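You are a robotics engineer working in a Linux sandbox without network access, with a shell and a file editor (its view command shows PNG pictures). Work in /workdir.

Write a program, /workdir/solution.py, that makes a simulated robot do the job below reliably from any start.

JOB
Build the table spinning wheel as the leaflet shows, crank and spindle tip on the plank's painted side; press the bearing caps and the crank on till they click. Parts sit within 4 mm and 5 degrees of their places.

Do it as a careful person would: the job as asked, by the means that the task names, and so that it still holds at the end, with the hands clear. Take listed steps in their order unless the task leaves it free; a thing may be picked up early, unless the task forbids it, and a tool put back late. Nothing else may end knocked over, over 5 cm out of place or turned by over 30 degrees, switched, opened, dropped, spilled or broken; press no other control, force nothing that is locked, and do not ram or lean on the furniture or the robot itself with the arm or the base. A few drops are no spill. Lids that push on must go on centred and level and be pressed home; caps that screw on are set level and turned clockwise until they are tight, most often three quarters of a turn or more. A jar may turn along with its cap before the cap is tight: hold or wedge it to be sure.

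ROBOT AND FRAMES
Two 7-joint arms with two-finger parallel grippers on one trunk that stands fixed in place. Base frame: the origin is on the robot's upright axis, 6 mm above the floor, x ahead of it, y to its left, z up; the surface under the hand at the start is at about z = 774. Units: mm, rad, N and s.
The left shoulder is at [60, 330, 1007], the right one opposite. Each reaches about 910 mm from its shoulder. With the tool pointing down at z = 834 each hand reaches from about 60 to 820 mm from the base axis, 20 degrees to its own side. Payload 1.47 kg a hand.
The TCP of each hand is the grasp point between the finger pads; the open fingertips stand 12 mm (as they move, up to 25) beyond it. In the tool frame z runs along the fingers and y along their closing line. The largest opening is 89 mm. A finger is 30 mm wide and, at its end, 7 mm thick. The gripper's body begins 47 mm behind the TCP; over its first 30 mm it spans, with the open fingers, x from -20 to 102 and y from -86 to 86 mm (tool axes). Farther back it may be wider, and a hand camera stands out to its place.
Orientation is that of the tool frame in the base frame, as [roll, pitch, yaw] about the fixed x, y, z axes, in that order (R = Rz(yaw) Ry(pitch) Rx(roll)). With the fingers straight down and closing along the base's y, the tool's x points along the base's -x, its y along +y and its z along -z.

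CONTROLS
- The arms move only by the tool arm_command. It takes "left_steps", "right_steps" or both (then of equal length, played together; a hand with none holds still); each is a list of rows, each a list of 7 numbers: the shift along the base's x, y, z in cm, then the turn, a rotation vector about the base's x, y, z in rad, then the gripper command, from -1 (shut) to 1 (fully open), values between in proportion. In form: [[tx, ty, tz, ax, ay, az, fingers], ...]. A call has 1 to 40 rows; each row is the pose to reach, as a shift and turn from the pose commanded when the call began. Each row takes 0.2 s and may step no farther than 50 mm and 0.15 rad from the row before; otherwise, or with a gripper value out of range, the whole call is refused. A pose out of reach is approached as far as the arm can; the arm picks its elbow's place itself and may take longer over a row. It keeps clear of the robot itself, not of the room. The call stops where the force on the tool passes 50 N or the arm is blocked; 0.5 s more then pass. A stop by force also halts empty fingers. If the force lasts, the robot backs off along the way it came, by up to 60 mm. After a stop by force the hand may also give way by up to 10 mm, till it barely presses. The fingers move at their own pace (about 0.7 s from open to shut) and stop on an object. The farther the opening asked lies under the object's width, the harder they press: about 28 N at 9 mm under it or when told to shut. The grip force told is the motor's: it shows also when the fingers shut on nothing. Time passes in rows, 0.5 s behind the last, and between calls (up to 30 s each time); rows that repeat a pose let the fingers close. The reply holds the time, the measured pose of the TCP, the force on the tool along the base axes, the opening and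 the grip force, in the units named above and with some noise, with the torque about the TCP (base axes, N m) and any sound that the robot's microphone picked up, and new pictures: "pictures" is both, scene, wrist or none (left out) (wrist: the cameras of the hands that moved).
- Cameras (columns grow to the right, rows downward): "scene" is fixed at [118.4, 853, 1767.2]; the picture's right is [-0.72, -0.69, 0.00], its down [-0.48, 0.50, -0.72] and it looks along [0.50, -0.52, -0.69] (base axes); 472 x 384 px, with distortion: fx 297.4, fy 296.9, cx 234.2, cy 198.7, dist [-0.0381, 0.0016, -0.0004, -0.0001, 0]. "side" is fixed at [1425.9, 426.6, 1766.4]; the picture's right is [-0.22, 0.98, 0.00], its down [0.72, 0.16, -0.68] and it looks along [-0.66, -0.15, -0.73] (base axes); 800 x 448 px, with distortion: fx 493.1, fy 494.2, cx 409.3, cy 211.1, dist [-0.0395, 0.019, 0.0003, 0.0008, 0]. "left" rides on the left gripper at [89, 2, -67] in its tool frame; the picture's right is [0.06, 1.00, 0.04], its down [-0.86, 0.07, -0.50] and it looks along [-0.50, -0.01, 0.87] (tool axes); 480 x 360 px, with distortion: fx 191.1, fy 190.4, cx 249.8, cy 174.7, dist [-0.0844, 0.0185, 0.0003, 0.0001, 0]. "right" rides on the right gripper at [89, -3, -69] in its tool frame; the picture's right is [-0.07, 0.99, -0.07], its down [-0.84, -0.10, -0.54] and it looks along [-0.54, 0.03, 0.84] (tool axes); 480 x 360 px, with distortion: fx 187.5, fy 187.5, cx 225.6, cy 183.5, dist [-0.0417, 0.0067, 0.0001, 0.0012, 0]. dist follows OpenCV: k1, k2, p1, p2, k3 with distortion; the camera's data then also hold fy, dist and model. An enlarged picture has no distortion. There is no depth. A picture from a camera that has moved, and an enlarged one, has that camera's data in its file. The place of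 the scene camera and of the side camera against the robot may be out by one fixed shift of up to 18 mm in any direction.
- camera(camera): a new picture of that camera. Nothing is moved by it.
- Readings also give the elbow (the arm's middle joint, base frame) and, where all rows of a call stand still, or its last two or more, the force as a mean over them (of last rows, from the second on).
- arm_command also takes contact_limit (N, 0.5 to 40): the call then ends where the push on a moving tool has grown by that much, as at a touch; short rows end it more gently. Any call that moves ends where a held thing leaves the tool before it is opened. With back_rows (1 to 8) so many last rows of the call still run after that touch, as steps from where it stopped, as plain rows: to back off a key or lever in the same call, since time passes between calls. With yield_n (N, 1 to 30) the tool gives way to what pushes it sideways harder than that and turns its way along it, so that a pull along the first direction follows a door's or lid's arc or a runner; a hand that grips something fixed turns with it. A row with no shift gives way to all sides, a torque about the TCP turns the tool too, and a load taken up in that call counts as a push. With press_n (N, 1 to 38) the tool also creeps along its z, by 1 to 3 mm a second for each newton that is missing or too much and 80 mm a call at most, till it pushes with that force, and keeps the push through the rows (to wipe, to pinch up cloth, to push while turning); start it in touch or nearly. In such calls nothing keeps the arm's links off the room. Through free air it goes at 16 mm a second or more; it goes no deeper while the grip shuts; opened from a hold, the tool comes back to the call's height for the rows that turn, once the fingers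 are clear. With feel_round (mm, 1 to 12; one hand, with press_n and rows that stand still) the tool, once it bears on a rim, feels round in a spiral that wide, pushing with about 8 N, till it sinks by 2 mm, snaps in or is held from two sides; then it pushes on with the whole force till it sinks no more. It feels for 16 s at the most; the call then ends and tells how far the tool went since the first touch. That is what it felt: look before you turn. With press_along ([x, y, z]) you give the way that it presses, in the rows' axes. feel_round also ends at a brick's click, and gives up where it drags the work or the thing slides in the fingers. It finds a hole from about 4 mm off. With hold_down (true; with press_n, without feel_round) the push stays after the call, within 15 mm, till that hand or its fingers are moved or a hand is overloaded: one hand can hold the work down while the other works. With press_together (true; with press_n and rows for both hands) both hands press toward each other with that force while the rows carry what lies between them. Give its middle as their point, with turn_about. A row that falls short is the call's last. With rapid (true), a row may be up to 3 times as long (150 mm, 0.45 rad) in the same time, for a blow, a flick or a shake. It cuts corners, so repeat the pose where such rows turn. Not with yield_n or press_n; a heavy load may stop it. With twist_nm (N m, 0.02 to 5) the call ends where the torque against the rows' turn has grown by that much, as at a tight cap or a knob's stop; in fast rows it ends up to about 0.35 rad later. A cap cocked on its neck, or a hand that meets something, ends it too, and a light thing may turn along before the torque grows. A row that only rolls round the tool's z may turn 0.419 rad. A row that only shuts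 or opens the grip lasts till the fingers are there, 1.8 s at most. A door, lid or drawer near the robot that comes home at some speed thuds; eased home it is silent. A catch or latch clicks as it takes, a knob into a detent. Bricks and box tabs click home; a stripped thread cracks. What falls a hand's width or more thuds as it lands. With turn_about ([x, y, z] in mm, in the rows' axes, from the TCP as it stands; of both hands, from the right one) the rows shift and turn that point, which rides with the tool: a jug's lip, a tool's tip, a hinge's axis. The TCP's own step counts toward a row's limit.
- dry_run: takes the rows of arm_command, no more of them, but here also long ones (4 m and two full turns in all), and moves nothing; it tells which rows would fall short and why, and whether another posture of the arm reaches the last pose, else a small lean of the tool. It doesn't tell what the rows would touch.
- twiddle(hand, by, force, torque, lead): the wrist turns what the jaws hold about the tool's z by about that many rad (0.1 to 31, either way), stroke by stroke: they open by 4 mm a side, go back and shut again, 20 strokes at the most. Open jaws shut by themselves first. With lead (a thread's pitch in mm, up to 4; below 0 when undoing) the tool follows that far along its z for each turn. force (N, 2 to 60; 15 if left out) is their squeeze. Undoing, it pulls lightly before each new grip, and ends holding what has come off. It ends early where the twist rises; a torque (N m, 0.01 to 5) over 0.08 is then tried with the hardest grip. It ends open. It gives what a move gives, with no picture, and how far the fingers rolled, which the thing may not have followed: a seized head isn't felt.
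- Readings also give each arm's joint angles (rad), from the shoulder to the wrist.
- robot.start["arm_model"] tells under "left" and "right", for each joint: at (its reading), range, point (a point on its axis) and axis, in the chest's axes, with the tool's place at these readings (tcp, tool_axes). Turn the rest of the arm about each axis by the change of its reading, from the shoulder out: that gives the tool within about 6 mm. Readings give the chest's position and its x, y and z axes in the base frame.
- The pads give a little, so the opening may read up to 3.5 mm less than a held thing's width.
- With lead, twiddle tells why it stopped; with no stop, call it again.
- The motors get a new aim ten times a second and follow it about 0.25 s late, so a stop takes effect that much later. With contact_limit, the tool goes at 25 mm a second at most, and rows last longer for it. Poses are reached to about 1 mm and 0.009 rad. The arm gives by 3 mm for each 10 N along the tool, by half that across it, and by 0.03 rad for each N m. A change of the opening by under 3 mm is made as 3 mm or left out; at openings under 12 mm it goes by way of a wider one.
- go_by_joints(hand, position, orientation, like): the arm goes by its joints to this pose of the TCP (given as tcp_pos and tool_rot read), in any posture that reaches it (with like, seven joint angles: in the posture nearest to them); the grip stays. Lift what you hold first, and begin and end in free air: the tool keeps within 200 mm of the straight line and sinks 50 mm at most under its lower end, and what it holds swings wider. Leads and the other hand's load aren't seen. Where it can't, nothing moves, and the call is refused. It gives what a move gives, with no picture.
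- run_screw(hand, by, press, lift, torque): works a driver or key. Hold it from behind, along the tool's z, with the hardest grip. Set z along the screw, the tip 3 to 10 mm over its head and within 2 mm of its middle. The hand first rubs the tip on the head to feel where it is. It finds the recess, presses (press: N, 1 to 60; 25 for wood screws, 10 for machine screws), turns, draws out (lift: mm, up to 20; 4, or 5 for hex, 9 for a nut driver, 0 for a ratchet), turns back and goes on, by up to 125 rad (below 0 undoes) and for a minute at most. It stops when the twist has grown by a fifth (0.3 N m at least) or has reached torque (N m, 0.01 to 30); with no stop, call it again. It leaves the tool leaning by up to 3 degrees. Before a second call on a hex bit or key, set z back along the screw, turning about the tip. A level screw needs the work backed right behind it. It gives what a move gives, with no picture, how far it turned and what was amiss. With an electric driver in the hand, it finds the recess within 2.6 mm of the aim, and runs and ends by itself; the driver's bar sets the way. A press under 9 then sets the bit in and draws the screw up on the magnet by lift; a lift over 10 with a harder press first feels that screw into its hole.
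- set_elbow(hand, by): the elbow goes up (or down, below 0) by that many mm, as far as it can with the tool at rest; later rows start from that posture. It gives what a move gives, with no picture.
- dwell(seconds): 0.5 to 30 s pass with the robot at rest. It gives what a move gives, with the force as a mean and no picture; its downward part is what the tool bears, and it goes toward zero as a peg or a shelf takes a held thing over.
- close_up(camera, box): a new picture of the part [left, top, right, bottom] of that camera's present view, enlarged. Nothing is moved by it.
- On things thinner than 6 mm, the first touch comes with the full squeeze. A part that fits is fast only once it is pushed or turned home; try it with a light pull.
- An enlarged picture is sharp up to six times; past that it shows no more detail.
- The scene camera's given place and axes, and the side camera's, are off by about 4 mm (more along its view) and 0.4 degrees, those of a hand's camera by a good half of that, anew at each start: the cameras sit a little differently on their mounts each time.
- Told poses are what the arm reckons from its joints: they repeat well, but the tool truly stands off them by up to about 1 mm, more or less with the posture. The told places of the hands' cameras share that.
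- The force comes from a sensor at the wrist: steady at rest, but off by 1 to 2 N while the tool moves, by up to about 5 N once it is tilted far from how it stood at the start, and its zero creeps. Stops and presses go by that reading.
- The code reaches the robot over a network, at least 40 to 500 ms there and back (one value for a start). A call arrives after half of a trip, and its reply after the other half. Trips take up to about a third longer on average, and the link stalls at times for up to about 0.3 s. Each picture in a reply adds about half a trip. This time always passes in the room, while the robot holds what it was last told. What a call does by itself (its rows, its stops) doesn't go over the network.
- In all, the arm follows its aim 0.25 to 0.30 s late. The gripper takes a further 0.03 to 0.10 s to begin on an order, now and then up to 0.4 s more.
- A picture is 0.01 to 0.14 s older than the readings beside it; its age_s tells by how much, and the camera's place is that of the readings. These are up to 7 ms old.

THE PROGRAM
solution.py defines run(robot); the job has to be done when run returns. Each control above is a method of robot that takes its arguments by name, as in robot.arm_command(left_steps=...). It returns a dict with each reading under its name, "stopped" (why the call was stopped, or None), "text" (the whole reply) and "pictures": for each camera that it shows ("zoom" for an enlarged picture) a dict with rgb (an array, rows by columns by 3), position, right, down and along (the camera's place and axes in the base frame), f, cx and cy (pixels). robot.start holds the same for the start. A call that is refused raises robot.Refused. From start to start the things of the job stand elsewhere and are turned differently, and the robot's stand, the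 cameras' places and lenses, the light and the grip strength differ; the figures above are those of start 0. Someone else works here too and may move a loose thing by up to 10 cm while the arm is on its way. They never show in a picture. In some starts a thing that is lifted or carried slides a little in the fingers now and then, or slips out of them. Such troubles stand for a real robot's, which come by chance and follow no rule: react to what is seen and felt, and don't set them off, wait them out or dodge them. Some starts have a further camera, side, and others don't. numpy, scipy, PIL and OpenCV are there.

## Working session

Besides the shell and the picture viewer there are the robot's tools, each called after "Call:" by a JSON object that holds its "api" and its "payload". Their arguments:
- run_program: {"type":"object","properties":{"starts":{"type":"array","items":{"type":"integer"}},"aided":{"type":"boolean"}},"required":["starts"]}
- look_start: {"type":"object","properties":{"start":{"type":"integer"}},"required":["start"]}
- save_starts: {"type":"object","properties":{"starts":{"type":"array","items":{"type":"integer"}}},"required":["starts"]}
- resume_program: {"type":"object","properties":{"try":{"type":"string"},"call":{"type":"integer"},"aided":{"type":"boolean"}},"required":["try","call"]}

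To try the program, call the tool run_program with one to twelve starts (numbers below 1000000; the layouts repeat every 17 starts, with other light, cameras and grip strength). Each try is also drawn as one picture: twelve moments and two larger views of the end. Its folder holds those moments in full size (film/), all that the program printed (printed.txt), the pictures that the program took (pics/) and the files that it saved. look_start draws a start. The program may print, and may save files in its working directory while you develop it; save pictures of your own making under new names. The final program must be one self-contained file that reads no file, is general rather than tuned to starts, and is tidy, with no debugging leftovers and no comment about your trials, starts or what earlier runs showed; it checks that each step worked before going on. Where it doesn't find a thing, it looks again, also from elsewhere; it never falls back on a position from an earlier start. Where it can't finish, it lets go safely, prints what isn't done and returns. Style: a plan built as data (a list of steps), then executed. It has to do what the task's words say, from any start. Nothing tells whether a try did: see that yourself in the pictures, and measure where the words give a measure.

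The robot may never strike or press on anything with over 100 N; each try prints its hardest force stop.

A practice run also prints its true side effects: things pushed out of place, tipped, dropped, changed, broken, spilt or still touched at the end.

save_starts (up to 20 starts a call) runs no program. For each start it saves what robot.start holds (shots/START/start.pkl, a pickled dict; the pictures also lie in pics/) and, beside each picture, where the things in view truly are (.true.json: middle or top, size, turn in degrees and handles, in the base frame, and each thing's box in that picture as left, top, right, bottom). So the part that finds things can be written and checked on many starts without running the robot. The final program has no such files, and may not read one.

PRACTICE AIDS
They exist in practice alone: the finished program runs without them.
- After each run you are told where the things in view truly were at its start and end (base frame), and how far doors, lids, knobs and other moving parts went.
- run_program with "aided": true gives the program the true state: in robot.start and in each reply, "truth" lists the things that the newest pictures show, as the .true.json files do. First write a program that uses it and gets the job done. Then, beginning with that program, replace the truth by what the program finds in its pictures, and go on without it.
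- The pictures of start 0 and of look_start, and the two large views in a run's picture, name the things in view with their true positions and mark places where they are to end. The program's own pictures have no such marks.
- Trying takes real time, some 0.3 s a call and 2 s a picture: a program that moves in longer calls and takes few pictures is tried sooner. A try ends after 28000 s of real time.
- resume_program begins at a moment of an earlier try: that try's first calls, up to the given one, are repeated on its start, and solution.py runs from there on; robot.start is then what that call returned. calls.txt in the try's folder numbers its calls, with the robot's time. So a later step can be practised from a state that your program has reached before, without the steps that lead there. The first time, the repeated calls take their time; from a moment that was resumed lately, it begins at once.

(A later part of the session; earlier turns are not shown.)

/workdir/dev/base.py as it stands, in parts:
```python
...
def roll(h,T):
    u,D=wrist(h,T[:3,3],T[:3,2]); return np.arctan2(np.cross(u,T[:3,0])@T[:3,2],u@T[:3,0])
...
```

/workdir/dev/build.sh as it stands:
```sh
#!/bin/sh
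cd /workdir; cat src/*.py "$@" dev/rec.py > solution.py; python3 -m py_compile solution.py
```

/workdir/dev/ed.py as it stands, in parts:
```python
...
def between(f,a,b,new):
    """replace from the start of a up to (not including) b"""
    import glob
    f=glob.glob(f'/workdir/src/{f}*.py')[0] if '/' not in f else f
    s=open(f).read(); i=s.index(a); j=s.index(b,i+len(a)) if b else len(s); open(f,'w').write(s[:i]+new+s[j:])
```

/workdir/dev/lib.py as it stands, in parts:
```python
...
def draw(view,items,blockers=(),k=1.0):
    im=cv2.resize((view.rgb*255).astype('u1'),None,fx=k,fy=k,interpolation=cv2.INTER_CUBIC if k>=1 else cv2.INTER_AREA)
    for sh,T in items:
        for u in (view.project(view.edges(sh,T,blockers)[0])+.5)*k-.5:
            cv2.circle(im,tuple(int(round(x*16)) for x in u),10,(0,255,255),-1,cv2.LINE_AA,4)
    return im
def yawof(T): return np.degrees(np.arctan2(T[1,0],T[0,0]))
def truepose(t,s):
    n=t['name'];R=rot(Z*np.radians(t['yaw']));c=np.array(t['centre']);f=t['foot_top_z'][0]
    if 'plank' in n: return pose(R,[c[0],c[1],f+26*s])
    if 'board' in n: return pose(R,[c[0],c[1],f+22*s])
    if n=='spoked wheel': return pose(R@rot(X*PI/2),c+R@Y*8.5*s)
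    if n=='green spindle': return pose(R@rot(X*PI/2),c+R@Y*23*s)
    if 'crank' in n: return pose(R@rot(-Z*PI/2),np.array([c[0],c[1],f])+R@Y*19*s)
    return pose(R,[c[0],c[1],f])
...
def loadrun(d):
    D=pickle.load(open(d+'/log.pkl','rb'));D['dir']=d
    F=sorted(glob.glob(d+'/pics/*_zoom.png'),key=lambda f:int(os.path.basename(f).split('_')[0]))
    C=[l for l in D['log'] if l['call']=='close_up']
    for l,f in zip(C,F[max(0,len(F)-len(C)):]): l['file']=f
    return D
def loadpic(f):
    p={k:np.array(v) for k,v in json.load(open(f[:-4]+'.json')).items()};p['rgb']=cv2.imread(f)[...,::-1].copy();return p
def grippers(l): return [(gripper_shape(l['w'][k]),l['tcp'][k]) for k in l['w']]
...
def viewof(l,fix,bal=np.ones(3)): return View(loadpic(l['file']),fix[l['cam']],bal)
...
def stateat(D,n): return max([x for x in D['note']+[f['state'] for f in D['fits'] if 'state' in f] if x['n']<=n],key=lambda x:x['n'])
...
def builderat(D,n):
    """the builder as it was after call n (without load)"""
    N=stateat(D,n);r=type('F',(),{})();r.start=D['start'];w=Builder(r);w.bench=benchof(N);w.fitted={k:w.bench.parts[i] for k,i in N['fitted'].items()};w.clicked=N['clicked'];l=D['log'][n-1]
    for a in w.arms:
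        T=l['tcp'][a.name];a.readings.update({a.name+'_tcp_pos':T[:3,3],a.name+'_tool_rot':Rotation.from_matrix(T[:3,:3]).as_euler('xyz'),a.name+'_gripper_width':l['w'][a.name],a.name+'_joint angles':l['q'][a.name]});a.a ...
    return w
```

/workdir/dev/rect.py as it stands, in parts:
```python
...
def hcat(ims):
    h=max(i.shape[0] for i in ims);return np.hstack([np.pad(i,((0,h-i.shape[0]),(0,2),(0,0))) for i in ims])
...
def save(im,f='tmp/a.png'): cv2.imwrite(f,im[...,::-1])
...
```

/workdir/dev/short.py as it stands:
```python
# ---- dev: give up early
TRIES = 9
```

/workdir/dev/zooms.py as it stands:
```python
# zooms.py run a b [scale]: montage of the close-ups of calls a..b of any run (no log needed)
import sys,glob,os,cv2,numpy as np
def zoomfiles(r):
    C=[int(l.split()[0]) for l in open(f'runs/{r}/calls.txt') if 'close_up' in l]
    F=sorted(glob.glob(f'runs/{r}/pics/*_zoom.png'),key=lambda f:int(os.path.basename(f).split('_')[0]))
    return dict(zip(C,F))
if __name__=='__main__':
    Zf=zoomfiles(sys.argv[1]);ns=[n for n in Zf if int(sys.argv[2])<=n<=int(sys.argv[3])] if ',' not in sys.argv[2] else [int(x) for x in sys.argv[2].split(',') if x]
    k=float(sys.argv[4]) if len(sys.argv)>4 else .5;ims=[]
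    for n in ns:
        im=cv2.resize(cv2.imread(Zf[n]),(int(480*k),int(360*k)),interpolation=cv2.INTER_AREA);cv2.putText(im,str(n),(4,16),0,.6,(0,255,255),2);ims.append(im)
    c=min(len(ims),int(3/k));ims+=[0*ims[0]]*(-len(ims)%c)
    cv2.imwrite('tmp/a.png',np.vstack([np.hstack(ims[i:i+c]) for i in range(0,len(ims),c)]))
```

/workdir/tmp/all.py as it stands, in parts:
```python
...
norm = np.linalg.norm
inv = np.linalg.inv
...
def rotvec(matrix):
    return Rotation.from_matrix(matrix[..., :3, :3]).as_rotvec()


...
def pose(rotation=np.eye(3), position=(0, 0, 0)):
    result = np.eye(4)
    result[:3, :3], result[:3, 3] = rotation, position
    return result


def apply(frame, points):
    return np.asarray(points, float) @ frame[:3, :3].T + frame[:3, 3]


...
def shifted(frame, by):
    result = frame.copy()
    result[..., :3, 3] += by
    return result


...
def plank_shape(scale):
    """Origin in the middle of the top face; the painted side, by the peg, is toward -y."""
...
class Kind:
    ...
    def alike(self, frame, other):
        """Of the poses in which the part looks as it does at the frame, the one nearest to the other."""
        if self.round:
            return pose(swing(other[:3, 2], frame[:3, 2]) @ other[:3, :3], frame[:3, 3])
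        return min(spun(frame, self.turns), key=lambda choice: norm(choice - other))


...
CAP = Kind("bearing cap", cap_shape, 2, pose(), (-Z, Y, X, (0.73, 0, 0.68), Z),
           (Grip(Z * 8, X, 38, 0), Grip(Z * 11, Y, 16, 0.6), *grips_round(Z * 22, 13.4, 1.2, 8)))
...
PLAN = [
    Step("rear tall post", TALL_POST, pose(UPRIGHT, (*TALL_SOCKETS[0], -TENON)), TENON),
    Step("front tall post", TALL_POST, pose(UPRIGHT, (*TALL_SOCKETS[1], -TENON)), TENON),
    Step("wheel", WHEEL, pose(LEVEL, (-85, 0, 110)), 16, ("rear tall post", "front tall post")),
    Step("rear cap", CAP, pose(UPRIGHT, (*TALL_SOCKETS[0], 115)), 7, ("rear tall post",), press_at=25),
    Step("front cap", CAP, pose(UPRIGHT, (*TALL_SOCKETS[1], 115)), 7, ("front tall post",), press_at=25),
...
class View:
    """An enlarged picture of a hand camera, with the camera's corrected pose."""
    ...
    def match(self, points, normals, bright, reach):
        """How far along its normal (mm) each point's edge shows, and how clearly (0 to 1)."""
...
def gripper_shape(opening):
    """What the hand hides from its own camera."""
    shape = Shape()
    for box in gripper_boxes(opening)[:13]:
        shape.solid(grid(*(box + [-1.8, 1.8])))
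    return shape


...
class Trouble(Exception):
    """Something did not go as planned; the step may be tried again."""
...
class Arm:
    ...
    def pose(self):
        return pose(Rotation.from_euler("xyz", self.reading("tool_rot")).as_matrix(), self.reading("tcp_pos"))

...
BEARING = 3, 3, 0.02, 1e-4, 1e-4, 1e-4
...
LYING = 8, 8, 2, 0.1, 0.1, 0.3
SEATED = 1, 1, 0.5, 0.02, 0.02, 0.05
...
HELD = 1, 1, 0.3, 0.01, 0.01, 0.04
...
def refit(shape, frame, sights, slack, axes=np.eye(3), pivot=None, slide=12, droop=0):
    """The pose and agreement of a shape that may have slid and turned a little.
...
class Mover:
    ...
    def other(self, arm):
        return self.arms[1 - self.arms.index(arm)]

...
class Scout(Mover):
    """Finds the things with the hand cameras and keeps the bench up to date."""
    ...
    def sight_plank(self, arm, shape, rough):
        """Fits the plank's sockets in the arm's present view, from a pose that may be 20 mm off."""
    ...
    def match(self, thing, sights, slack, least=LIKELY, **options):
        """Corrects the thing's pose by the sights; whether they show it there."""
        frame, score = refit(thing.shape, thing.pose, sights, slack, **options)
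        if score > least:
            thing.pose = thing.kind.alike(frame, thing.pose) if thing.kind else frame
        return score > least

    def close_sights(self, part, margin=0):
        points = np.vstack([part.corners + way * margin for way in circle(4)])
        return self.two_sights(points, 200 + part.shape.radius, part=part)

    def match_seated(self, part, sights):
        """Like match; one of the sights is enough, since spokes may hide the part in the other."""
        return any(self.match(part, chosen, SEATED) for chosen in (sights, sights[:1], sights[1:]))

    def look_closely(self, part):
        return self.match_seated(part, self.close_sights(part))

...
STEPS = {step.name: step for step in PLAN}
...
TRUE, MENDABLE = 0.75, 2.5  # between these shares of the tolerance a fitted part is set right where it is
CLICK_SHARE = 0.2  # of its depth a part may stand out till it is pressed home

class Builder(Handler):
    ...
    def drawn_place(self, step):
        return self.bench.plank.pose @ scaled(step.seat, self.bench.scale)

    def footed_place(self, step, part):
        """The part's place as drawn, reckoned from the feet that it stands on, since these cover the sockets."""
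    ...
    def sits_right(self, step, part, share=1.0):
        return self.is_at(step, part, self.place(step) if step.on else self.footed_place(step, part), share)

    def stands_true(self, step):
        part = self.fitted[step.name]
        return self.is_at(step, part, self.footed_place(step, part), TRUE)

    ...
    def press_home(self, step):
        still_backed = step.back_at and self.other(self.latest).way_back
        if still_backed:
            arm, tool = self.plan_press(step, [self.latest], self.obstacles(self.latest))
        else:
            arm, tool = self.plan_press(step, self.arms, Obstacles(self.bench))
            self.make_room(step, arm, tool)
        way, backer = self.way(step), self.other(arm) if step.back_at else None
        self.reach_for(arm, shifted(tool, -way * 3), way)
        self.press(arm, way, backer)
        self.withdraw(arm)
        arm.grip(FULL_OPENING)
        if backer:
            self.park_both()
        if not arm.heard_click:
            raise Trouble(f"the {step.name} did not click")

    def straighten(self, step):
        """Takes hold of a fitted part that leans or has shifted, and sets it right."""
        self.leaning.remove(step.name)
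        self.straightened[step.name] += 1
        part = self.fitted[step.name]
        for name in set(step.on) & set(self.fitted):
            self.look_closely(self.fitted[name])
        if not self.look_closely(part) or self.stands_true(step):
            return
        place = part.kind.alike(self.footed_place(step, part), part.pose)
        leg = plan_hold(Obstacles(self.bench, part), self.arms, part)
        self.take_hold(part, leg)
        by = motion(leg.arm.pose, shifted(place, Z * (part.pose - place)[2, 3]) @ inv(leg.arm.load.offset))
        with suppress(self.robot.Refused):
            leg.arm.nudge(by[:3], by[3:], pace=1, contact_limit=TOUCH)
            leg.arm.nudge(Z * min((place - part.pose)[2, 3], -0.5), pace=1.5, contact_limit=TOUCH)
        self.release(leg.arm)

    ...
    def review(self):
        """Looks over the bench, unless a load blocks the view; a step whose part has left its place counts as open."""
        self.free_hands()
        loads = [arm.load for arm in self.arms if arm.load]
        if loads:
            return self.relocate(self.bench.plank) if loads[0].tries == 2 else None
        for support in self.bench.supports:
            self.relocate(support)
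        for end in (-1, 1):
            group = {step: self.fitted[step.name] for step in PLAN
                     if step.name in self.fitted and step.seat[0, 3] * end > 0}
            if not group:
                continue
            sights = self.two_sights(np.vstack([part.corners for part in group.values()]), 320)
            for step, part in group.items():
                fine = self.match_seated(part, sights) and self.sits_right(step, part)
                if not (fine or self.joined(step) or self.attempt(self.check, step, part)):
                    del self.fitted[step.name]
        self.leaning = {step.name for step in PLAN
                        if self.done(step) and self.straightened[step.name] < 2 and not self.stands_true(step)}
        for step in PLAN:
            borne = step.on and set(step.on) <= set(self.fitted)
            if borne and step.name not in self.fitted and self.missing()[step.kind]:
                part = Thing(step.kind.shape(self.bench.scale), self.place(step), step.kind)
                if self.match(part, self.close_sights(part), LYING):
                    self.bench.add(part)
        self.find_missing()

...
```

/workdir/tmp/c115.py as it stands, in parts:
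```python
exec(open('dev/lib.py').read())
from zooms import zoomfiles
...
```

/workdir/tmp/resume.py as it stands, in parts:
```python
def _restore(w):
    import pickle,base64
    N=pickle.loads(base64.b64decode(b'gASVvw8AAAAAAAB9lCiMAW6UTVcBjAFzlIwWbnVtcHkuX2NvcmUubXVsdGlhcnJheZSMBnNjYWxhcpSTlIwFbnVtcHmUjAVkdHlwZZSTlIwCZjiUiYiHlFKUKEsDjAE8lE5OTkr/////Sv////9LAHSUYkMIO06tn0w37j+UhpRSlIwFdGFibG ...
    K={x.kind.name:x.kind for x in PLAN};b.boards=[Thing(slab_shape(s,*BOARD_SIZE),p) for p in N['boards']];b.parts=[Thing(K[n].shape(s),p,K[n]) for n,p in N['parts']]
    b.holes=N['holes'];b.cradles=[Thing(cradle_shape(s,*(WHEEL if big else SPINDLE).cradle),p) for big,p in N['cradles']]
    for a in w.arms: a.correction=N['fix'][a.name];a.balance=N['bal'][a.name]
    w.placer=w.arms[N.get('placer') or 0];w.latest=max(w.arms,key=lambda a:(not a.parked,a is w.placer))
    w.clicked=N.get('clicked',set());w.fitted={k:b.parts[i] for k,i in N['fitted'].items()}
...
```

View /workdir/tmp/a.png

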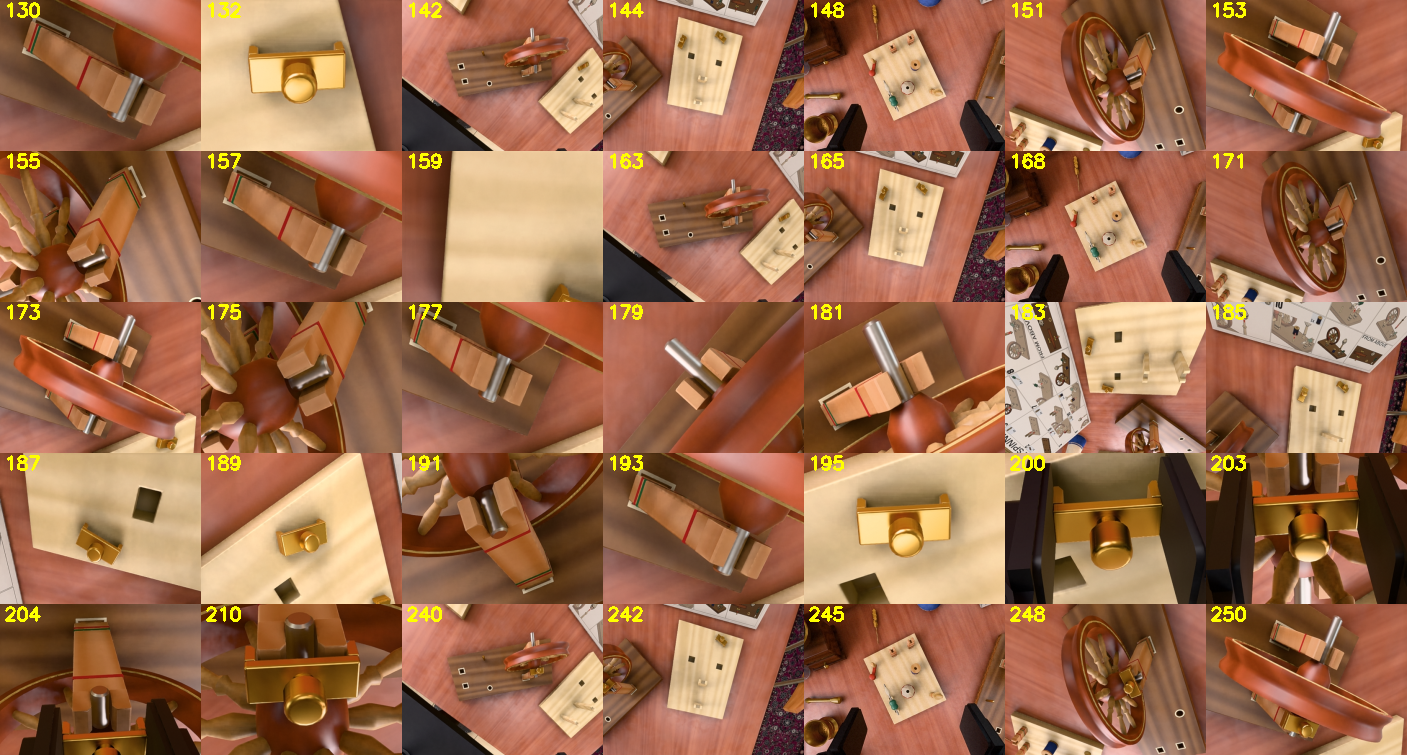

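```bash
cd /workdir; export OMP_NUM_THREADS=1 OPENBLAS_NUM_THREADS=1; cat > tmp/c7012.py <<'E'
exec(open('dev/lib.py').read())
from zooms import zoomfiles
D=loadrun('runs/033_start7012');n0=[l['n'] for l in D['log'] if l['tag']=='rear cap'][0]-1
w=builderat(D,n0);N=stateat(D,n0);Zf=zoomfiles('032_start7012');b=w.bench
post=w.fitted['rear tall post'];R=b.plank.pose[:3,:3];P=w.drawn_place(STEPS['rear tall post']);arm=w.arms[[a.name for a in w.arms].index('right')]
def S(n):
    v=View(loadpic(Zf[n]),N['fix']['right'],N['bal']['right']);return v,[(t.shape,t.pose) for t in b.parts+b.supports]
def rep(t,sc,F,P,z): print(t,'%.2f'%sc,apply(F-P,Z*z)@R,np.degrees(rotvec(F@inv(P)))@R)
ims=[];s=[S(191),S(193)];F,sc=refit(post.shape,post.pose,s,SEATED);rep('close',sc,F,P,130)
ims+=[draw(v,[(post.shape,F)],bl,.6) for v,bl in s]
cap=CAP.shape(b.scale);C=w.drawn_place(STEPS['rear cap']);v,bl=S(203);g=(gripper_shape(36),v.pose@inv(arm.mount))
H,sc=refit(cap,shifted(C,Z*19),[(v,bl+[g])],(3,3,.5,.02,.02,.05));rep('held',sc,H,C,0);ims.append(draw(v,[(cap,H)],bl+[g],.6))
v,bl=S(204);bl+=[g,(cap,H)];G,sc=refit(post.shape,F,[(v,bl)],BEARING);rep('bearing',sc,G,P,130);ims.append(draw(v,[(post.shape,G)],bl,.6))
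v,bl=S(210);K,sc=refit(cap,C,[(v,bl)],SEATED);rep('seated',sc,K,C,0);ims.append(draw(v,[(cap,K),(post.shape,F)],bl,.6))
save(hcat(ims))
E
rm -f tmp/a.png; python tmp/c7012.py; python - <<'E'
import glob,re,numpy as np
for f in sorted(glob.glob('runs/03[013]_*/printed.txt')):
    t=open(f).read();o=[]
    for m in re.finditer(r'see HELD bearing cap.*\n.*see tall post (\S+) d\[(.*?)\]',t): o.append('%s/%.1f'%(m[1][1:],np.linalg.norm(np.array(m[2].split(),float))))
    print(f[14:-12],*o,end=' | ')
E
```

```text
close 0.64 [-0.03  0.17 -1.43] [ 0.11 -0.08 -0.25]
held 0.51 [ 1.    5.56 18.8 ] [ 0.02 -0.08 -0.71]
bearing 0.72 [ 0.57 -1.   -1.43] [ 0.11 -0.08 -0.25]
seated 0.82 [ 0.14 -2.39 -0.13] [ 0.72  0.4  -0.87]
73 .88/0.2 .82/0.3 | 74 .73/0.2 .70/0.8 | 76 .78/0.6 .78/0.3 | 77 .54/0.6 .80/0.4 | 78 .84/0.1 .84/0.8 | 80 .55/2.5 .01/0.1 .01/0.8 | 81 .82/0.1 .75/0.2 | 83 .82/0.4 .78/0.3 | 84 .81/0.6 .79/0.4 | 87 .85/0.1 .28/2.7 .29/2.1 | 100 .79/0.4 .76/0.8 | 101 .84/0.3 .77/0.3 | 102 .83/0.1 .69/1.0 | 103 .78/0.2 .80/0.3 | 104 .82/0.4 .41/1.7 | 105 .75/0.8 .75/0.4 | 106 .66/0.3 .83/0.3 | 107 .80/0.2 .77/1.5 | 108 .60/0.4 .68/0.4 | 109 .77/0.5 .83/0.4 | 110 .12/0.5 .10/1.3 .75/0.4 | 111 .47/0.5 .73/0.1 | 115 .78/0.2 .76/3.2 | 7012 .17/0.7 .18/0.6 .73/0.2 | 
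```

View /workdir/tmp/a.png

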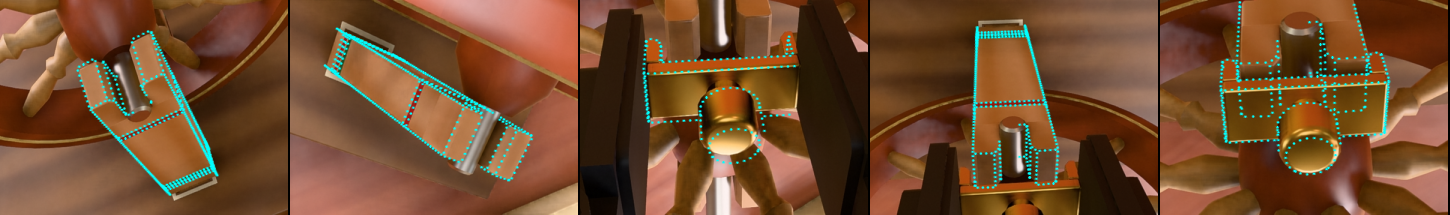

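```bash
cd /workdir; export OMP_NUM_THREADS=1 OPENBLAS_NUM_THREADS=1; cat dev/ed.py; python - <<'E'
import glob
def f(p): return glob.glob(f'src/{p}_*.py')[0]
def sub(p,a,b):
    s=open(f(p)).read();assert s.count(a)==1,(p,a);open(f(p),'w').write(s.replace(a,b))
sub('m','''        if not arm.heard_click:
            raise Trouble(f"the {step.name} did not click")

    def straighten(self, step):
        """Takes hold of a fitted part that leans or has shifted, and sets it right."""
''','''        if not arm.heard_click:
            self.centre(step)
            raise Trouble(f"the {step.name} did not click")

    def centre(self, step):
        """Shifts the step's part to the middle of its bearer, going by pictures that show both."""
        part = self.fitted[step.name]
        sights = self.close_sights(part, 25)
        if self.match_seated(self.fitted[step.on[0]], sights) and self.match_seated(part, sights):
            if self.sits_right(step, part, MENDABLE) and not self.sits_right(step, part, CENTRED):
                self.set_right(part, self.place(step))

    def straighten(self, step):
        """Sets a fitted part right if a close look shows that it leans or has shifted."""
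''')
sub('m','''        if not self.look_closely(part) or self.stands_true(step):
            return
        place = part.kind.alike(self.footed_place(step, part), part.pose)
''','''        if self.look_closely(part) and not self.stands_true(step):
            self.set_right(part, self.footed_place(step, part))

    def set_right(self, part, place):
        """Takes hold of the part and eases it to a place nearby without lifting it."""
        place = part.kind.alike(place, part.pose)
''')
sub('m','''CLICK_SHARE = 0.2''','''CENTRED = 0.25  # the share of the tolerance within which a part is ready to click
CLICK_SHARE = 0.2''')
sub('k','''        """Like match; one of the sights is enough, since spokes may hide the part in the other."""
        return any(self.match(part, chosen, SEATED) for chosen in (sights, sights[:1], sights[1:]))
''','''        """Like match, for a part that may have tipped any way; one sight is enough if spokes hide it in the other."""
        hinges = [np.roll(self.bench.plank.pose[:3, :3], k, axis=1) for k in range(3)]
        return any(self.match(part, chosen, SEATED, axes=axes)
                   for chosen in (sights, sights[:1], sights[1:]) for axes in hinges)
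''')
E
cat > dev/calib.py <<'E'
# replay of the calibration of a run; prints residuals per sighting
exec(open('dev/lib.py').read())
def replay_calib(r):
    D=loadrun('runs/'+r);N=D['note'][0];w=builderat(D,N['n']);out=[]
    L=[l for l in D['log'][:45] if l['call']=='close_up'];pairs=[(a,b) for a,b in zip(L,L[1:]) if b['n']==a['n']+1]
    for a,b in pairs:
        arm=[x for x in w.arms if x.name==a['cam']][0];V=[viewof(l,N['fix']) for l in(a,b)];it=iter(V);arm.look=lambda *x:next(it);w.hand_blockers=lambda:grippers(a)
        s=w.sight_plank(arm,plank_shape(N['s']),N['P']);out.append((a,s))
    return D,N,w,out
if __name__=='__main__':
  for r in sys.argv[1:]:
    D,N,w,out=replay_calib(r);print(r,'scale',N['s'],N['P'][:3,3],yawof(N['P']))
    T=[t for t in D['start'].get('truth',[]) if 'plank' in t['name']]
    if T: s=(T[0]['size'][0]+T[0]['size'][1])/536;print('true',s,truepose(T[0],s)[:3,3],T[0]['yaw'])
    for a,s in out:
        if not s: print(a['n'],a['cam'],'none');continue
        F=s.camera@N['fix'][a['cam']]@s.plank
        print(a['n'],a['cam'][0],'eye',np.rint(s.camera[:3,3]-N['P'][:3,3]),'yaw %.0f'%yawof(s.camera),(F-N['P'])[:3,3],np.degrees(rotvec(F@inv(N['P']))))
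E
python dev/calib.py 033_start115 033_start7012
```

```text
def sub(f,a,b,n=1):
    import glob
    f=glob.glob(f'/workdir/src/{f}*.py')[0] if '/' not in f else f
    s=open(f).read(); assert s.count(a)>=1 and (n==0 or s.count(a)==n),(f,a,s.count(a)); open(f,'w').write(s.replace(a,b))
def between(f,a,b,new):
    """replace from the start of a up to (not including) b"""
    import glob
    f=glob.glob(f'/workdir/src/{f}*.py')[0] if '/' not in f else f
    s=open(f).read(); i=s.index(a); j=s.index(b,i+len(a)) if b else len(s); open(f,'w').write(s[:i]+new+s[j:])
033_start115 scale 0.953918137564017 [524.77  11.55 805.95] 22.185924641765155
true 0.9496268656716418 [524.    12.   806.69] 22.0
5 l eye [-15. 123. 311.] yaw 3 [-0.4   0.6   0.27] [ 0.15  0.01 -0.01]
8 l eye [110.  43. 304.] yaw -72 [-0.37  0.67  0.11] [ 0.01 -0.09  0.02]
11 l eye [ 72. 180. 484.] yaw -102 [-0.19  0.13 -0.19] [ 0.17  0.25 -0.07]
14 l eye [-136. -104.  283.] yaw 160 [-0.33  0.43 -0.15] [0.02 0.01 0.  ]
17 l eye [-43. -41. 335.] yaw 122 [-0.45  0.57 -0.12] [-0.05  0.03  0.02]
23 r eye [-35.  40. 333.] yaw 60 [ 0.32 -0.67  0.45] [ 0.19  0.24 -0.03]
26 r eye [ 11. -21. 330.] yaw -14 [ 0.36 -0.68  0.42] [ 0.15 -0.05 -0.06]
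29 r eye [-143.   57.  497.] yaw -34 [ 0.26 -0.37 -1.12] [0.08 0.01 0.12]
32 r eye [104. -45. 310.] yaw -105 [ 0.8  -0.16  0.13] [0.04 0.06 0.  ]
35 r eye [  8. -92. 327.] yaw -164 [ 0.29 -0.62 -0.08] [-0.09  0.11 -0.01]
033_start7012 scale 0.960255232694556 [488.6  -99.19 794.96] 143.7615161692889
true 0.960820895522388 [488.   -98.   794.98] 144.0
7 l eye [ 26.  56. 330.] yaw -19 [-0.47  0.47 -0.08] [-0.03 -0.19  0.01]
10 l eye [-116.  -85.  385.] yaw -126 [-0.26  0.15  0.23] [-0.17 -0.03 -0.05]
14 l eye [-16.  -7. 517.] yaw -138 [-0.13  0.03  0.2 ] [-0.16 -0.14 -0.04]
17 l eye [-11. -60. 324.] yaw 176 [-0.32  0.13 -0.01] [-0.16 -0.04  0.03]
20 l eye [-63.  -6. 333.] yaw 101 [-0.07  0.23 -0.01] [-0.09 -0.07  0.  ]
26 r eye [-118.   47.  316.] yaw 59 [ 0.03 -0.19  0.18] [-0.26 -0.1   0.04]
29 r eye [-18.  27. 328.] yaw -16 [-0.06 -0.28 -0.02] [ 0.01 -0.04  0.02]
32 r eye [-169.  136.  473.] yaw -30 [ 0.41 -0.23  0.23] [-0.1  -0.09  0.02]
35 r eye [140. -53. 294.] yaw -119 [ 0.22 -0.05 -0.24] [-0.02 -0.09 -0.08]
38 r eye [ 11.  52. 336.] yaw -166 [ 0.23 -0.   -0.14] [ 0.   -0.35  0.04]
```

```bash
cd /workdir; python - <<'E'
exec(open('dev/ed.py').read())
between('k_','    def match_seated(','    def look_closely','''    def match_tipped(self, part, sights, slack):
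        """Like match, for a part that may have tipped about any of the plank's axes."""
        axes = self.bench.plank.pose[:3, :3]
        return any(self.match(part, sights, slack, axes=np.roll(axes, k, axis=1)) for k in range(3))

    def match_seated(self, part, sights):
        """Like match_tipped; one of the sights is enough, since spokes may hide the part in the other."""
        return self.match_tipped(part, sights, SEATED) or any(self.match(part, [sight], SEATED) for sight in sights)

''')
sub('m_','if self.match(part, self.close_sights(part), LYING):','if self.match_tipped(part, self.close_sights(part), LYING):')
E
cat dev/resume.py; sed -n 208,216p runs/032_start7012/calls.txt | tr '\n' ';'
```

```text
# resume.py run call -> tmp/resume.py (replaces survey by the recorded state)
import pickle,sys,base64
D=pickle.load(open(f'/workdir/runs/{sys.argv[1]}/log.pkl','rb'));N=[x for x in D['note'] if x['n']==int(sys.argv[2])][-1]
open('/workdir/tmp/resume.py','w').write('''
def _restore(w):
    import pickle,base64
    N=pickle.loads(base64.b64decode(%r));b=w.bench;s=b.scale=N['s'];b.table=N['table'];b.plank=Thing(plank_shape(s),N['P']);b.surveyed=True
    K={x.kind.name:x.kind for x in PLAN};b.boards=[Thing(slab_shape(s,*BOARD_SIZE),p) for p in N['boards']];b.parts=[Thing(K[n].shape(s),p,K[n]) for n,p in N['parts']]
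    b.holes=N['holes'];b.cradles=[Thing(cradle_shape(s,*(WHEEL if big else SPINDLE).cradle),p) for big,p in N['cradles']]
    for a in w.arms: a.correction=N['fix'][a.name];a.balance=N['bal'][a.name]
    w.placer=w.arms[N.get('placer') or 0];w.latest=max(w.arms,key=lambda a:(not a.parked,a is w.placer))
    w.clicked=N.get('clicked',set());w.fitted={k:b.parts[i] for k,i in N['fitted'].items()}
Scout.survey=_restore
'''%base64.b64encode(pickle.dumps(N)))
208 498.3 s arm_command;209 499.9 s arm_command;210 500.2 s close_up;211 502.5 s arm_command;212 509.0 s arm_command;213 512.0 s arm_command;214 513.4 s arm_command;215 514.9 s arm_command;216 515.9 s arm_command;
```

```bash
cd /workdir; grep "== .*rear cap" runs/033_start7012/printed.txt; n=$(grep "== .*rear cap" runs/033_start7012/printed.txt | tail -1 | sed 's/== #\([0-9]*\).*/\1/'); python dev/resume.py 033_start7012 $n; echo 'del PLAN[5:]' >> tmp/resume.py; sh dev/build.sh tmp/resume.py dev/short.py
```

```text
== #130 t=274 rear cap
== #166 t=349 rear cap
```

Call:
{"api": "resume_program", "payload": {"try": "032_start7012", "call": 210, "aided": true}}

```text
start 7012: the program ran to its end; ended at 508 s after 5 calls; force stops 0; side effects: none; picture: runs/034_start7012/film.png
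truly, at the start (base frame, mm): spinning wheel plank middle [488.0, -98.0, 802.0], turned 144.0 degrees; tall post middle [675.0, -448.0, 841.0], turned 91.0 degrees; short post middle [736.0, 173.0, 813.0], turned -82.0 degrees; tall post middle [673.0, -352.0, 841.0], turned -89.0 degrees; short post middle [726.0, 239.0, 813.0], turned -82.0 degrees; spoked wheel middle [579.0, -402.0, 880.0], turned 91.0 degrees; green spindle middle [574.0, 295.0, 813.0], turned 98.0 degrees; distaff middle [545.0, 150.0, 854.0], turned 128.0 degrees; dressed wool cone middle [584.0, 230.0, 819.0], turned 74.0 degrees; blue yarn bobbin middle [649.0, 183.0, 813.0], turned 61.0 degrees; bearing cap middle [747.0, -433.0, 803.0], turned -112.0 degrees; bearing cap middle [747.0, -356.0, 803.0], turned 167.0 degrees; red crank middle [689.0, 330.0, 810.0], turned 62.0 degrees; spindle parts board middle [631.0, 230.0, 794.0], turned 98.0 degrees; wheel parts board middle [636.0, -401.0, 828.0], turned 91.0 degrees
truly, at the end (base frame, mm): spinning wheel plank middle [488.0, -98.0, 802.0], turned 144.0 degrees; tall post middle [574.0, -119.0, 845.0], turned 144.0 degrees; short post middle [736.0, 173.0, 813.0], turned -82.0 degrees; tall post middle [533.0, -175.0, 845.0], turned -36.0 degrees; short post middle [726.0, 239.0, 813.0], turned -82.0 degrees; spoked wheel middle [559.0, -140.0, 901.0], turned 144.0 degrees; green spindle middle [574.0, 295.0, 813.0], turned 98.0 degrees; distaff middle [545.0, 150.0, 854.0], turned 128.0 degrees; dressed wool cone middle [584.0, 230.0, 819.0], turned 74.0 degrees; blue yarn bobbin middle [649.0, 183.0, 813.0], turned 61.0 degrees; bearing cap middle [747.0, -433.0, 803.0], turned -112.0 degrees; bearing cap middle [535.0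, -173.0, 917.0], turned -37.0 degrees; red crank middle [689.0, 330.0, 810.0], turned 62.0 degrees; saffron mortar middle [542.0, 578.0, 804.0], turned -87.0 degrees; small green t-shirt middle [318.0, 647.0, 805.0], its own corners (two of the hem, then the upper outer ends) [[301.0, 598.0, 778.0], [302.0, 664.0, 777.0], [292.0, 731.0, 777.0], [359.0, 584.0, 777.0]], the middle of its top edge [329.0, 703.0, 798.0], 20% lying open; pomegranate half middle [526.0, 768.0, 793.0], turned 69.0 degrees
truly, parts that move: pepper mill crank turns from 0 (shut) to 360 (open) degrees: 0 at the start, 0 to 0 on the way, 0 at the end
```

```bash
cd /workdir; cut -c1-125 runs/034_start7012/printed.txt | tr -s ' ' | head -40; python dev/resume.py 033_start115 254; cat >> tmp/resume.py <<'E'
del PLAN[6:]
def _restore2(w): _restore(w); w.review()
Scout.survey=_restore2
E
sh dev/build.sh tmp/resume.py dev/short.py
```

```text
Traceback (most recent call last):
 File "solution.py", line 2687, in act
 try: action(*a)
 ~~~~~~^^^^
 File "solution.py", line 2623, in _restore
 K={x.kind.name:x.kind for x in PLAN};b.boards=[Thing(slab_shape(s,*BOARD_SIZE),p) for p in N['boards']];b.parts=[Thing(K[
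 ~^
KeyError: 'distaff'

Trouble: 'distaff'
Traceback (most recent call last):
 File "solution.py", line 2687, in act
 try: action(*a)
 ~~~~~~^^^^
 File "solution.py", line 2623, in _restore
 K={x.kind.name:x.kind for x in PLAN};b.boards=[Thing(slab_shape(s,*BOARD_SIZE),p) for p in N['boards']];b.parts=[Thing(K[
 ~^
KeyError: 'distaff'

Trouble: 'distaff'
Traceback (most recent call last):
 File "solution.py", line 2687, in act
 try: action(*a)
 ~~~~~~^^^^
 File "solution.py", line 2623, in _restore
 K={x.kind.name:x.kind for x in PLAN};b.boards=[Thing(slab_shape(s,*BOARD_SIZE),p) for p in N['boards']];b.parts=[Thing(K[
 ~^
KeyError: 'distaff'

Trouble: 'distaff'
Not done: rear tall post, front tall post, wheel, rear cap, front cap
 
```

Call:
{"api": "resume_program", "payload": {"try": "032_start115", "call": 329, "aided": true}}

```text
start 115: the program ran to its end; ended at 769 s after 5 calls; force stops 0; side effects: none; picture: runs/035_start115/film.png
truly, at the start (base frame, mm): spinning wheel plank middle [524.0, 12.0, 813.0], turned 22.0 degrees; tall post middle [650.0, 389.0, 852.0], turned 104.0 degrees; short post middle [557.0, -269.0, 824.0], turned 5.0 degrees; tall post middle [673.0, 296.0, 852.0], turned 104.0 degrees; short post middle [563.0, -335.0, 824.0], turned 95.0 degrees; spoked wheel middle [754.0, 365.0, 891.0], turned -76.0 degrees; green spindle middle [711.0, -398.0, 825.0], turned -85.0 degrees; distaff middle [747.0, -257.0, 865.0], turned -87.0 degrees; dressed wool cone middle [700.0, -347.0, 830.0], turned 72.0 degrees; blue yarn bobbin middle [646.0, -290.0, 825.0], turned 19.0 degrees; bearing cap middle [586.0, 355.0, 815.0], turned -31.0 degrees; bearing cap middle [613.0, 265.0, 815.0], turned 171.0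 degrees; red crank middle [556.0, -414.0, 822.0], turned 12.0 degrees; wheel parts board middle [699.0, 352.0, 839.0], turned -76.0 degrees
truly, at the end (base frame, mm): spinning wheel plank middle [524.0, 12.0, 813.0], turned 22.0 degrees; tall post middle [462.0, -49.0, 856.0], turned -158.0 degrees; short post middle [557.0, -269.0, 824.0], turned 5.0 degrees; tall post middle [437.0, 13.0, 856.0], turned -158.0 degrees; short post middle [563.0, -335.0, 824.0], turned 95.0 degrees; spoked wheel middle [453.0, -26.0, 911.0], turned 22.0 degrees; green spindle middle [711.0, -398.0, 825.0], turned -85.0 degrees; distaff middle [747.0, -257.0, 865.0], turned -87.0 degrees; dressed wool cone middle [700.0, -347.0, 830.0], turned 72.0 degrees; blue yarn bobbin middle [646.0, -290.0, 825.0], turned 19.0 degrees; bearing cap middle [462.0, -49.0, 926.0], turned 20.0 degrees; bearing cap middle [437.0, 13.0, 926.0], turned -159.0 degrees; red crank middle [477.0, -83.0, 889.0], turned 22.0 degrees; small green t-shirt middle [460.0, 759.0, 817.0], its own corners (two of the hem, then the upper outer ends) [[437.0, 713.0, 789.0], [446.0, 778.0, 789.0], [444.0, 846.0, 789.0], [493.0, 692.0, 789.0]], the middle of its top edge [477.0, 813.0, 810.0], 20% lying open; small wicker basket middle [454.0, 758.0, 819.0], turned -93.0 degrees; saffron mortar middle [674.0, 665.0, 816.0], turned -93.0 degrees
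truly, parts that move: pepper mill crank turns from 0 (shut) to 360 (open) degrees: 0 at the start, 0 to 0 on the way, 0 at the end
```

```bash
cd /workdir; grep -v "see tall\|see bearing\|slab" runs/035_start115/printed.txt | cut -c1-125 | tr -s ' ' | head -50
```

```text
Traceback (most recent call last):
 File "solution.py", line 2689, in act
 try: action(*a)
 ~~~~~~^^^^
 File "solution.py", line 2630, in _restore2
 def _restore2(w): _restore(w); w.review()
 ~~~~~~~~^^^
 File "solution.py", line 2623, in _restore
KeyError: 'distaff'

Trouble: 'distaff'
Traceback (most recent call last):
 File "solution.py", line 2689, in act
 try: action(*a)
 ~~~~~~^^^^
 File "solution.py", line 2630, in _restore2
 def _restore2(w): _restore(w); w.review()
 ~~~~~~~~^^^
 File "solution.py", line 2623, in _restore
KeyError: 'distaff'

Trouble: 'distaff'
Traceback (most recent call last):
 File "solution.py", line 2689, in act
 try: action(*a)
 ~~~~~~^^^^
 File "solution.py", line 2630, in _restore2
 def _restore2(w): _restore(w); w.review()
 ~~~~~~~~^^^
 File "solution.py", line 2623, in _restore
KeyError: 'distaff'

Trouble: 'distaff'
Not done: rear tall post, front tall post, wheel, rear cap, front cap, crank
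 
```

```bash
cd /workdir; sed -i 's/K={x.kind.name:x.kind for x in PLAN}/K={x.kind.name:x.kind for x in STEPS.values()}/' dev/resume.py; python dev/resume.py 033_start7012 166; echo 'del PLAN[5:]' >> tmp/resume.py; sh dev/build.sh tmp/resume.py dev/short.py
```

```text
(no output)
```

Call:
{"api": "resume_program", "payload": {"try": "032_start7012", "call": 210, "aided": true}}

```text
start 7012: the program ran to its end; ended at 762 s after 134 calls; force stops 0; side effects: none; picture: runs/036_start7012/film.png
truly, at the start (base frame, mm): spinning wheel plank middle [488.0, -98.0, 802.0], turned 144.0 degrees; tall post middle [675.0, -448.0, 841.0], turned 91.0 degrees; short post middle [736.0, 173.0, 813.0], turned -82.0 degrees; tall post middle [673.0, -352.0, 841.0], turned -89.0 degrees; short post middle [726.0, 239.0, 813.0], turned -82.0 degrees; spoked wheel middle [579.0, -402.0, 880.0], turned 91.0 degrees; green spindle middle [574.0, 295.0, 813.0], turned 98.0 degrees; distaff middle [545.0, 150.0, 854.0], turned 128.0 degrees; dressed wool cone middle [584.0, 230.0, 819.0], turned 74.0 degrees; blue yarn bobbin middle [649.0, 183.0, 813.0], turned 61.0 degrees; bearing cap middle [747.0, -433.0, 803.0], turned -112.0 degrees; bearing cap middle [747.0, -356.0, 803.0], turned 167.0 degrees; red crank middle [689.0, 330.0, 810.0], turned 62.0 degrees; spindle parts board middle [631.0, 230.0, 794.0], turned 98.0 degrees; wheel parts board middle [636.0, -401.0, 828.0], turned 91.0 degrees
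truly, at the end (base frame, mm): spinning wheel plank middle [488.0, -98.0, 802.0], turned 144.0 degrees; tall post middle [574.0, -119.0, 845.0], turned 144.0 degrees; short post middle [736.0, 173.0, 813.0], turned -82.0 degrees; tall post middle [533.0, -175.0, 845.0], turned -36.0 degrees; short post middle [726.0, 239.0, 813.0], turned -82.0 degrees; spoked wheel middle [559.0, -140.0, 901.0], turned 144.0 degrees; green spindle middle [574.0, 295.0, 813.0], turned 98.0 degrees; distaff middle [545.0, 150.0, 854.0], turned 128.0 degrees; dressed wool cone middle [584.0, 230.0, 819.0], turned 74.0 degrees; blue yarn bobbin middle [649.0, 183.0, 813.0], turned 61.0 degrees; bearing cap middle [574.0, -119.0, 916.0], turned 142.0 degrees; bearing cap middle [533.0, -175.0, 916.0], turned -37.0 degrees; red crank middle [689.0, 330.0, 810.0], turned 62.0 degrees; saffron mortar middle [542.0, 578.0, 804.0], turned -87.0 degrees; small green t-shirt middle [318.0, 647.0, 805.0], its own corners (two of the hem, then the upper outer ends) [[301.0, 598.0, 778.0], [302.0, 664.0, 777.0], [292.0, 731.0, 777.0], [359.0, 584.0, 777.0]], the middle of its top edge [329.0, 703.0, 798.0], 20% lying open; pomegranate half middle [526.0, 768.0, 793.0], turned 69.0 degrees
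```

```bash
cd /workdir; cut -c1-125 runs/036_start7012/printed.txt | tr -s ' ' | head -30; python dev/resume.py 033_start115 254; cat >> tmp/resume.py <<'E'
del PLAN[6:]
def _restore2(w): _restore(w); w.review()
Scout.survey=_restore2
E
sh dev/build.sh tmp/resume.py dev/short.py
```

```text
== #2 t=500 rear cap
 #7-26 pressed
 #33 see tall post 0.55 d[ 0. -0.7 -0.1] r[-0.1 0.4 -1. ] err [ 1. -1. 0.1]
 #33 see bearing cap 0.75 d[ 1.8 2.1 -1. ] r[-0.1 -0.7 -1.2] err [ 0.9 -1.5 -0.2]
 off rear cap [-0.2 -2.9 -0.7] [-0.2 0.8 -0.4] WRONG
 #35 see bearing cap 0.82 d[-0.2 0.6 -0. ] r[-0. 0. 0.6] err [ 0.7 -0.9 -0.2]
 #40 see HELD bearing cap 0.68 d[-0.2 0.4 0.4] r[-0.1 0.6 -0.2] err [-0.4 -0.4 -0.6]
Trouble: the rear cap did not click
== #45 review
 #49 slab [ 0.4 -0.4 -0. ] 0.41
 #51 slab [-0.6 -0.5 -0. ] 0.82
 #54 slab [ 0.1 -0.2 -0. ] 0.57
 #59 see tall post 0.52 d[0.3 0. 0.1] r[ 0.4 -0.2 -0.7] err [ 1.4 -1. 0.2]
 #59 see tall post 0.44 d[ 0.9 -0.6 -0.3] r[-0.7 -0.5 0.2] err [ 1. -1.1 0.2]
 #59 see wheel 0.62 d[-0.2 1.6 -1.4] r[ 0. -0. -0.7] err [ 0.7 -1. -1.7]
 #59 see bearing cap 0.64 d[ 0.4 -0.5 0. ] r[ 0.1 0.1 -1.2] err [ 0.4 -1.2 -0.3]
== #59 t=618 rear cap
 #71 heard: snap [-0.9, -0.7, 23.0]
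 #63-72 pressed
== #75 t=645 front cap
 #79 see tall post 0.61 d[-0.1 0.3 -0.4] r[ 0.4 0.2 -0.7] err [ 0.9 -0.8 -0.2]
 pick right lean [0, 0] open 46
 #81 see bearing cap 0.86 d[-0.1 0.8 0. ] r[-0. 0. 1.] err [ 0.9 -1. -0.1]
 #86 see HELD bearing cap 0.81 d[-0.2 0.6 0.1] r[-0.2 0.6 -0.2] err [ 1.3 -0.4 -0.3]
 #89 see HELD bearing cap 0.78 d[-0. 1.1 0.5] r[-0.5 0. -0.5] err [ 0.7 -2.1 -1.4]
 #90 see tall post 0.78 d[-0.2 -0.4 -0. ] r[0. 0. 0.] err [ 0.7 -1.2 -0.2]
 #94 stopped in row 7 (right hand): F changed by as much as was asked [0.7, -0.8, 0.7]
 #94 short 0.2 w 36.5
 #98 see bearing cap 0.87 d[-0.6 0.1 0.2] r[ 0. 0.2 -0.5] err [ 0.8 -1.6 -0.4]
 off front cap [ 0.3 -0.6 0.3] [-0.2 0.1 -0.6] 
```

Call:
{"api": "resume_program", "payload": {"try": "032_start115", "call": 329, "aided": true}}

```text
start 115: the program ran to its end; ended at 967 s after 89 calls; force stops 0; side effects: none; picture: runs/037_start115/film.png
truly, at the start (base frame, mm): spinning wheel plank middle [524.0, 12.0, 813.0], turned 22.0 degrees; tall post middle [650.0, 389.0, 852.0], turned 104.0 degrees; short post middle [557.0, -269.0, 824.0], turned 5.0 degrees; tall post middle [673.0, 296.0, 852.0], turned 104.0 degrees; short post middle [563.0, -335.0, 824.0], turned 95.0 degrees; spoked wheel middle [754.0, 365.0, 891.0], turned -76.0 degrees; green spindle middle [711.0, -398.0, 825.0], turned -85.0 degrees; distaff middle [747.0, -257.0, 865.0], turned -87.0 degrees; dressed wool cone middle [700.0, -347.0, 830.0], turned 72.0 degrees; blue yarn bobbin middle [646.0, -290.0, 825.0], turned 19.0 degrees; bearing cap middle [586.0, 355.0, 815.0], turned -31.0 degrees; bearing cap middle [613.0, 265.0, 815.0], turned 171.0 degrees; red crank middle [556.0, -414.0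, 822.0], turned 12.0 degrees; wheel parts board middle [699.0, 352.0, 839.0], turned -76.0 degrees
truly, at the end (base frame, mm): spinning wheel plank middle [524.0, 12.0, 813.0], turned 22.0 degrees; tall post middle [462.0, -50.0, 856.0], turned -157.0 degrees; short post middle [557.0, -269.0, 824.0], turned 5.0 degrees; tall post middle [437.0, 13.0, 856.0], turned -158.0 degrees; short post middle [563.0, -335.0, 824.0], turned 95.0 degrees; spoked wheel middle [453.0, -26.0, 911.0], turned 22.0 degrees; green spindle middle [711.0, -398.0, 825.0], turned -85.0 degrees; distaff middle [747.0, -257.0, 865.0], turned -87.0 degrees; dressed wool cone middle [700.0, -347.0, 830.0], turned 72.0 degrees; blue yarn bobbin middle [646.0, -290.0, 825.0], turned 19.0 degrees; bearing cap middle [462.0, -49.0, 926.0], turned 21.0 degrees; bearing cap middle [437.0, 13.0, 926.0], turned -158.0 degrees; red crank middle [476.0, -83.0, 892.0], turned 22.0 degrees; small green t-shirt middle [460.0, 759.0, 817.0], its own corners (two of the hem, then the upper outer ends) [[437.0, 713.0, 789.0], [446.0, 778.0, 789.0], [444.0, 846.0, 789.0], [493.0, 692.0, 789.0]], the middle of its top edge [477.0, 813.0, 810.0], 20% lying open; small wicker basket middle [454.0, 758.0, 819.0], turned -93.0 degrees; saffron mortar middle [674.0, 665.0, 816.0], turned -93.0 degrees
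```

```bash
cd /workdir; grep -v "see tall\|see bearing\|slab" runs/037_start115/printed.txt | cut -c1-125 | tr -s ' ' | head -40
```

```text
== #2 review
 #18 see wheel 0.53 d[0.5 0.3 0.3] r[-0.1 -0.1 0.1] err [ 2.3 -0.8 -1.3]
 #18 see crank 0.20 d[-0.8 1.1 0.1] r[ 1. 0.2 -1.4] err [0.2 0.8 4.6]
 #18 see crank 0.19 d[-0.5 0.1 0.3] r[ 0.3 -0.1 -0.5] err [0.2 0.8 4.6]
 #18 see crank 0.43 d[ 1.2 -2.2 -5.6] r[15. 5.9 -0.1] err [ 1.4 -1.4 -1.1]
 off crank [-0.3 -0.1 -4. ] [16.6 -0.5 0.4] WRONG
 #22 see crank 0.49 d[-0.9 0.2 -0.3] r[-0.9 -0.2 -1.1] err [ 0.6 -1.2 -1.4]
 off crank [-1. 0.5 -4.3] [15.8 -0.5 -0.7] WRONG
Trouble: the crank sits askew
== #22 t=816 crank
 off crank [-1. 0.5 -4.3] [15.8 -0.5 -0.7] WRONG
 #26 see wheel 0.57 d[-0.5 -0.1 -0. ] r[0. 0. 0.] err [ 1.8 -0.9 -1.3]
 pick right lean [16, 0] open 32
 #28 see crank 0.44 d[-0.8 2. -0. ] r[ 0. -0. 1.3] err [-0.3 0.8 -1.4]
 #33 see HELD crank 0.61 d[ 0.2 0.1 -2. ] r[-0.2 3. -0. ] err [ 0.3 -1.1 0.5]
 #44 see HELD crank 0.62 d[ 0.4 -0.1 -0.7] r[ 0.2 -0.2 0. ] err [ 0.4 -1.9 0.8]
 #45 see wheel 0.69 d[-1.7 0.1 0. ] r[0. 0. 0.] err [ 0.1 0.2 -1.3]
 #48 short -2.4 w 21.6
 #52 see crank 0.55 d[ 2. -2.6 -0.2] r[-2.1 -1. 0.4] err [ 0.8 -0.7 -0.2]
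 off crank [ 0.7 -1.8 -0.1] [-2.2 -0. 0.2] 
== #52 t=884 crank
 #63 heard: snap [-8.8, 19.7, 6.6]
 #56-64 pressed
== #71 review
 #86 see wheel 0.53 d[ 1.9 -0.4 -0.3] r[-0. -0. -0.2] err [ 2. -1.2 -1.6]
 #86 see crank 0.46 d[ 0.1 0.7 -0.3] r[ 0.3 -0.6 -0.6] err [ 2. -2. -0.5]
The spinning wheel is built.
 
```

```bash
cd /workdir; mkdir -p bak/ctx9b; cp src/*.py bak/ctx9b/; sh dev/build.sh
```

```text
(no output)
```

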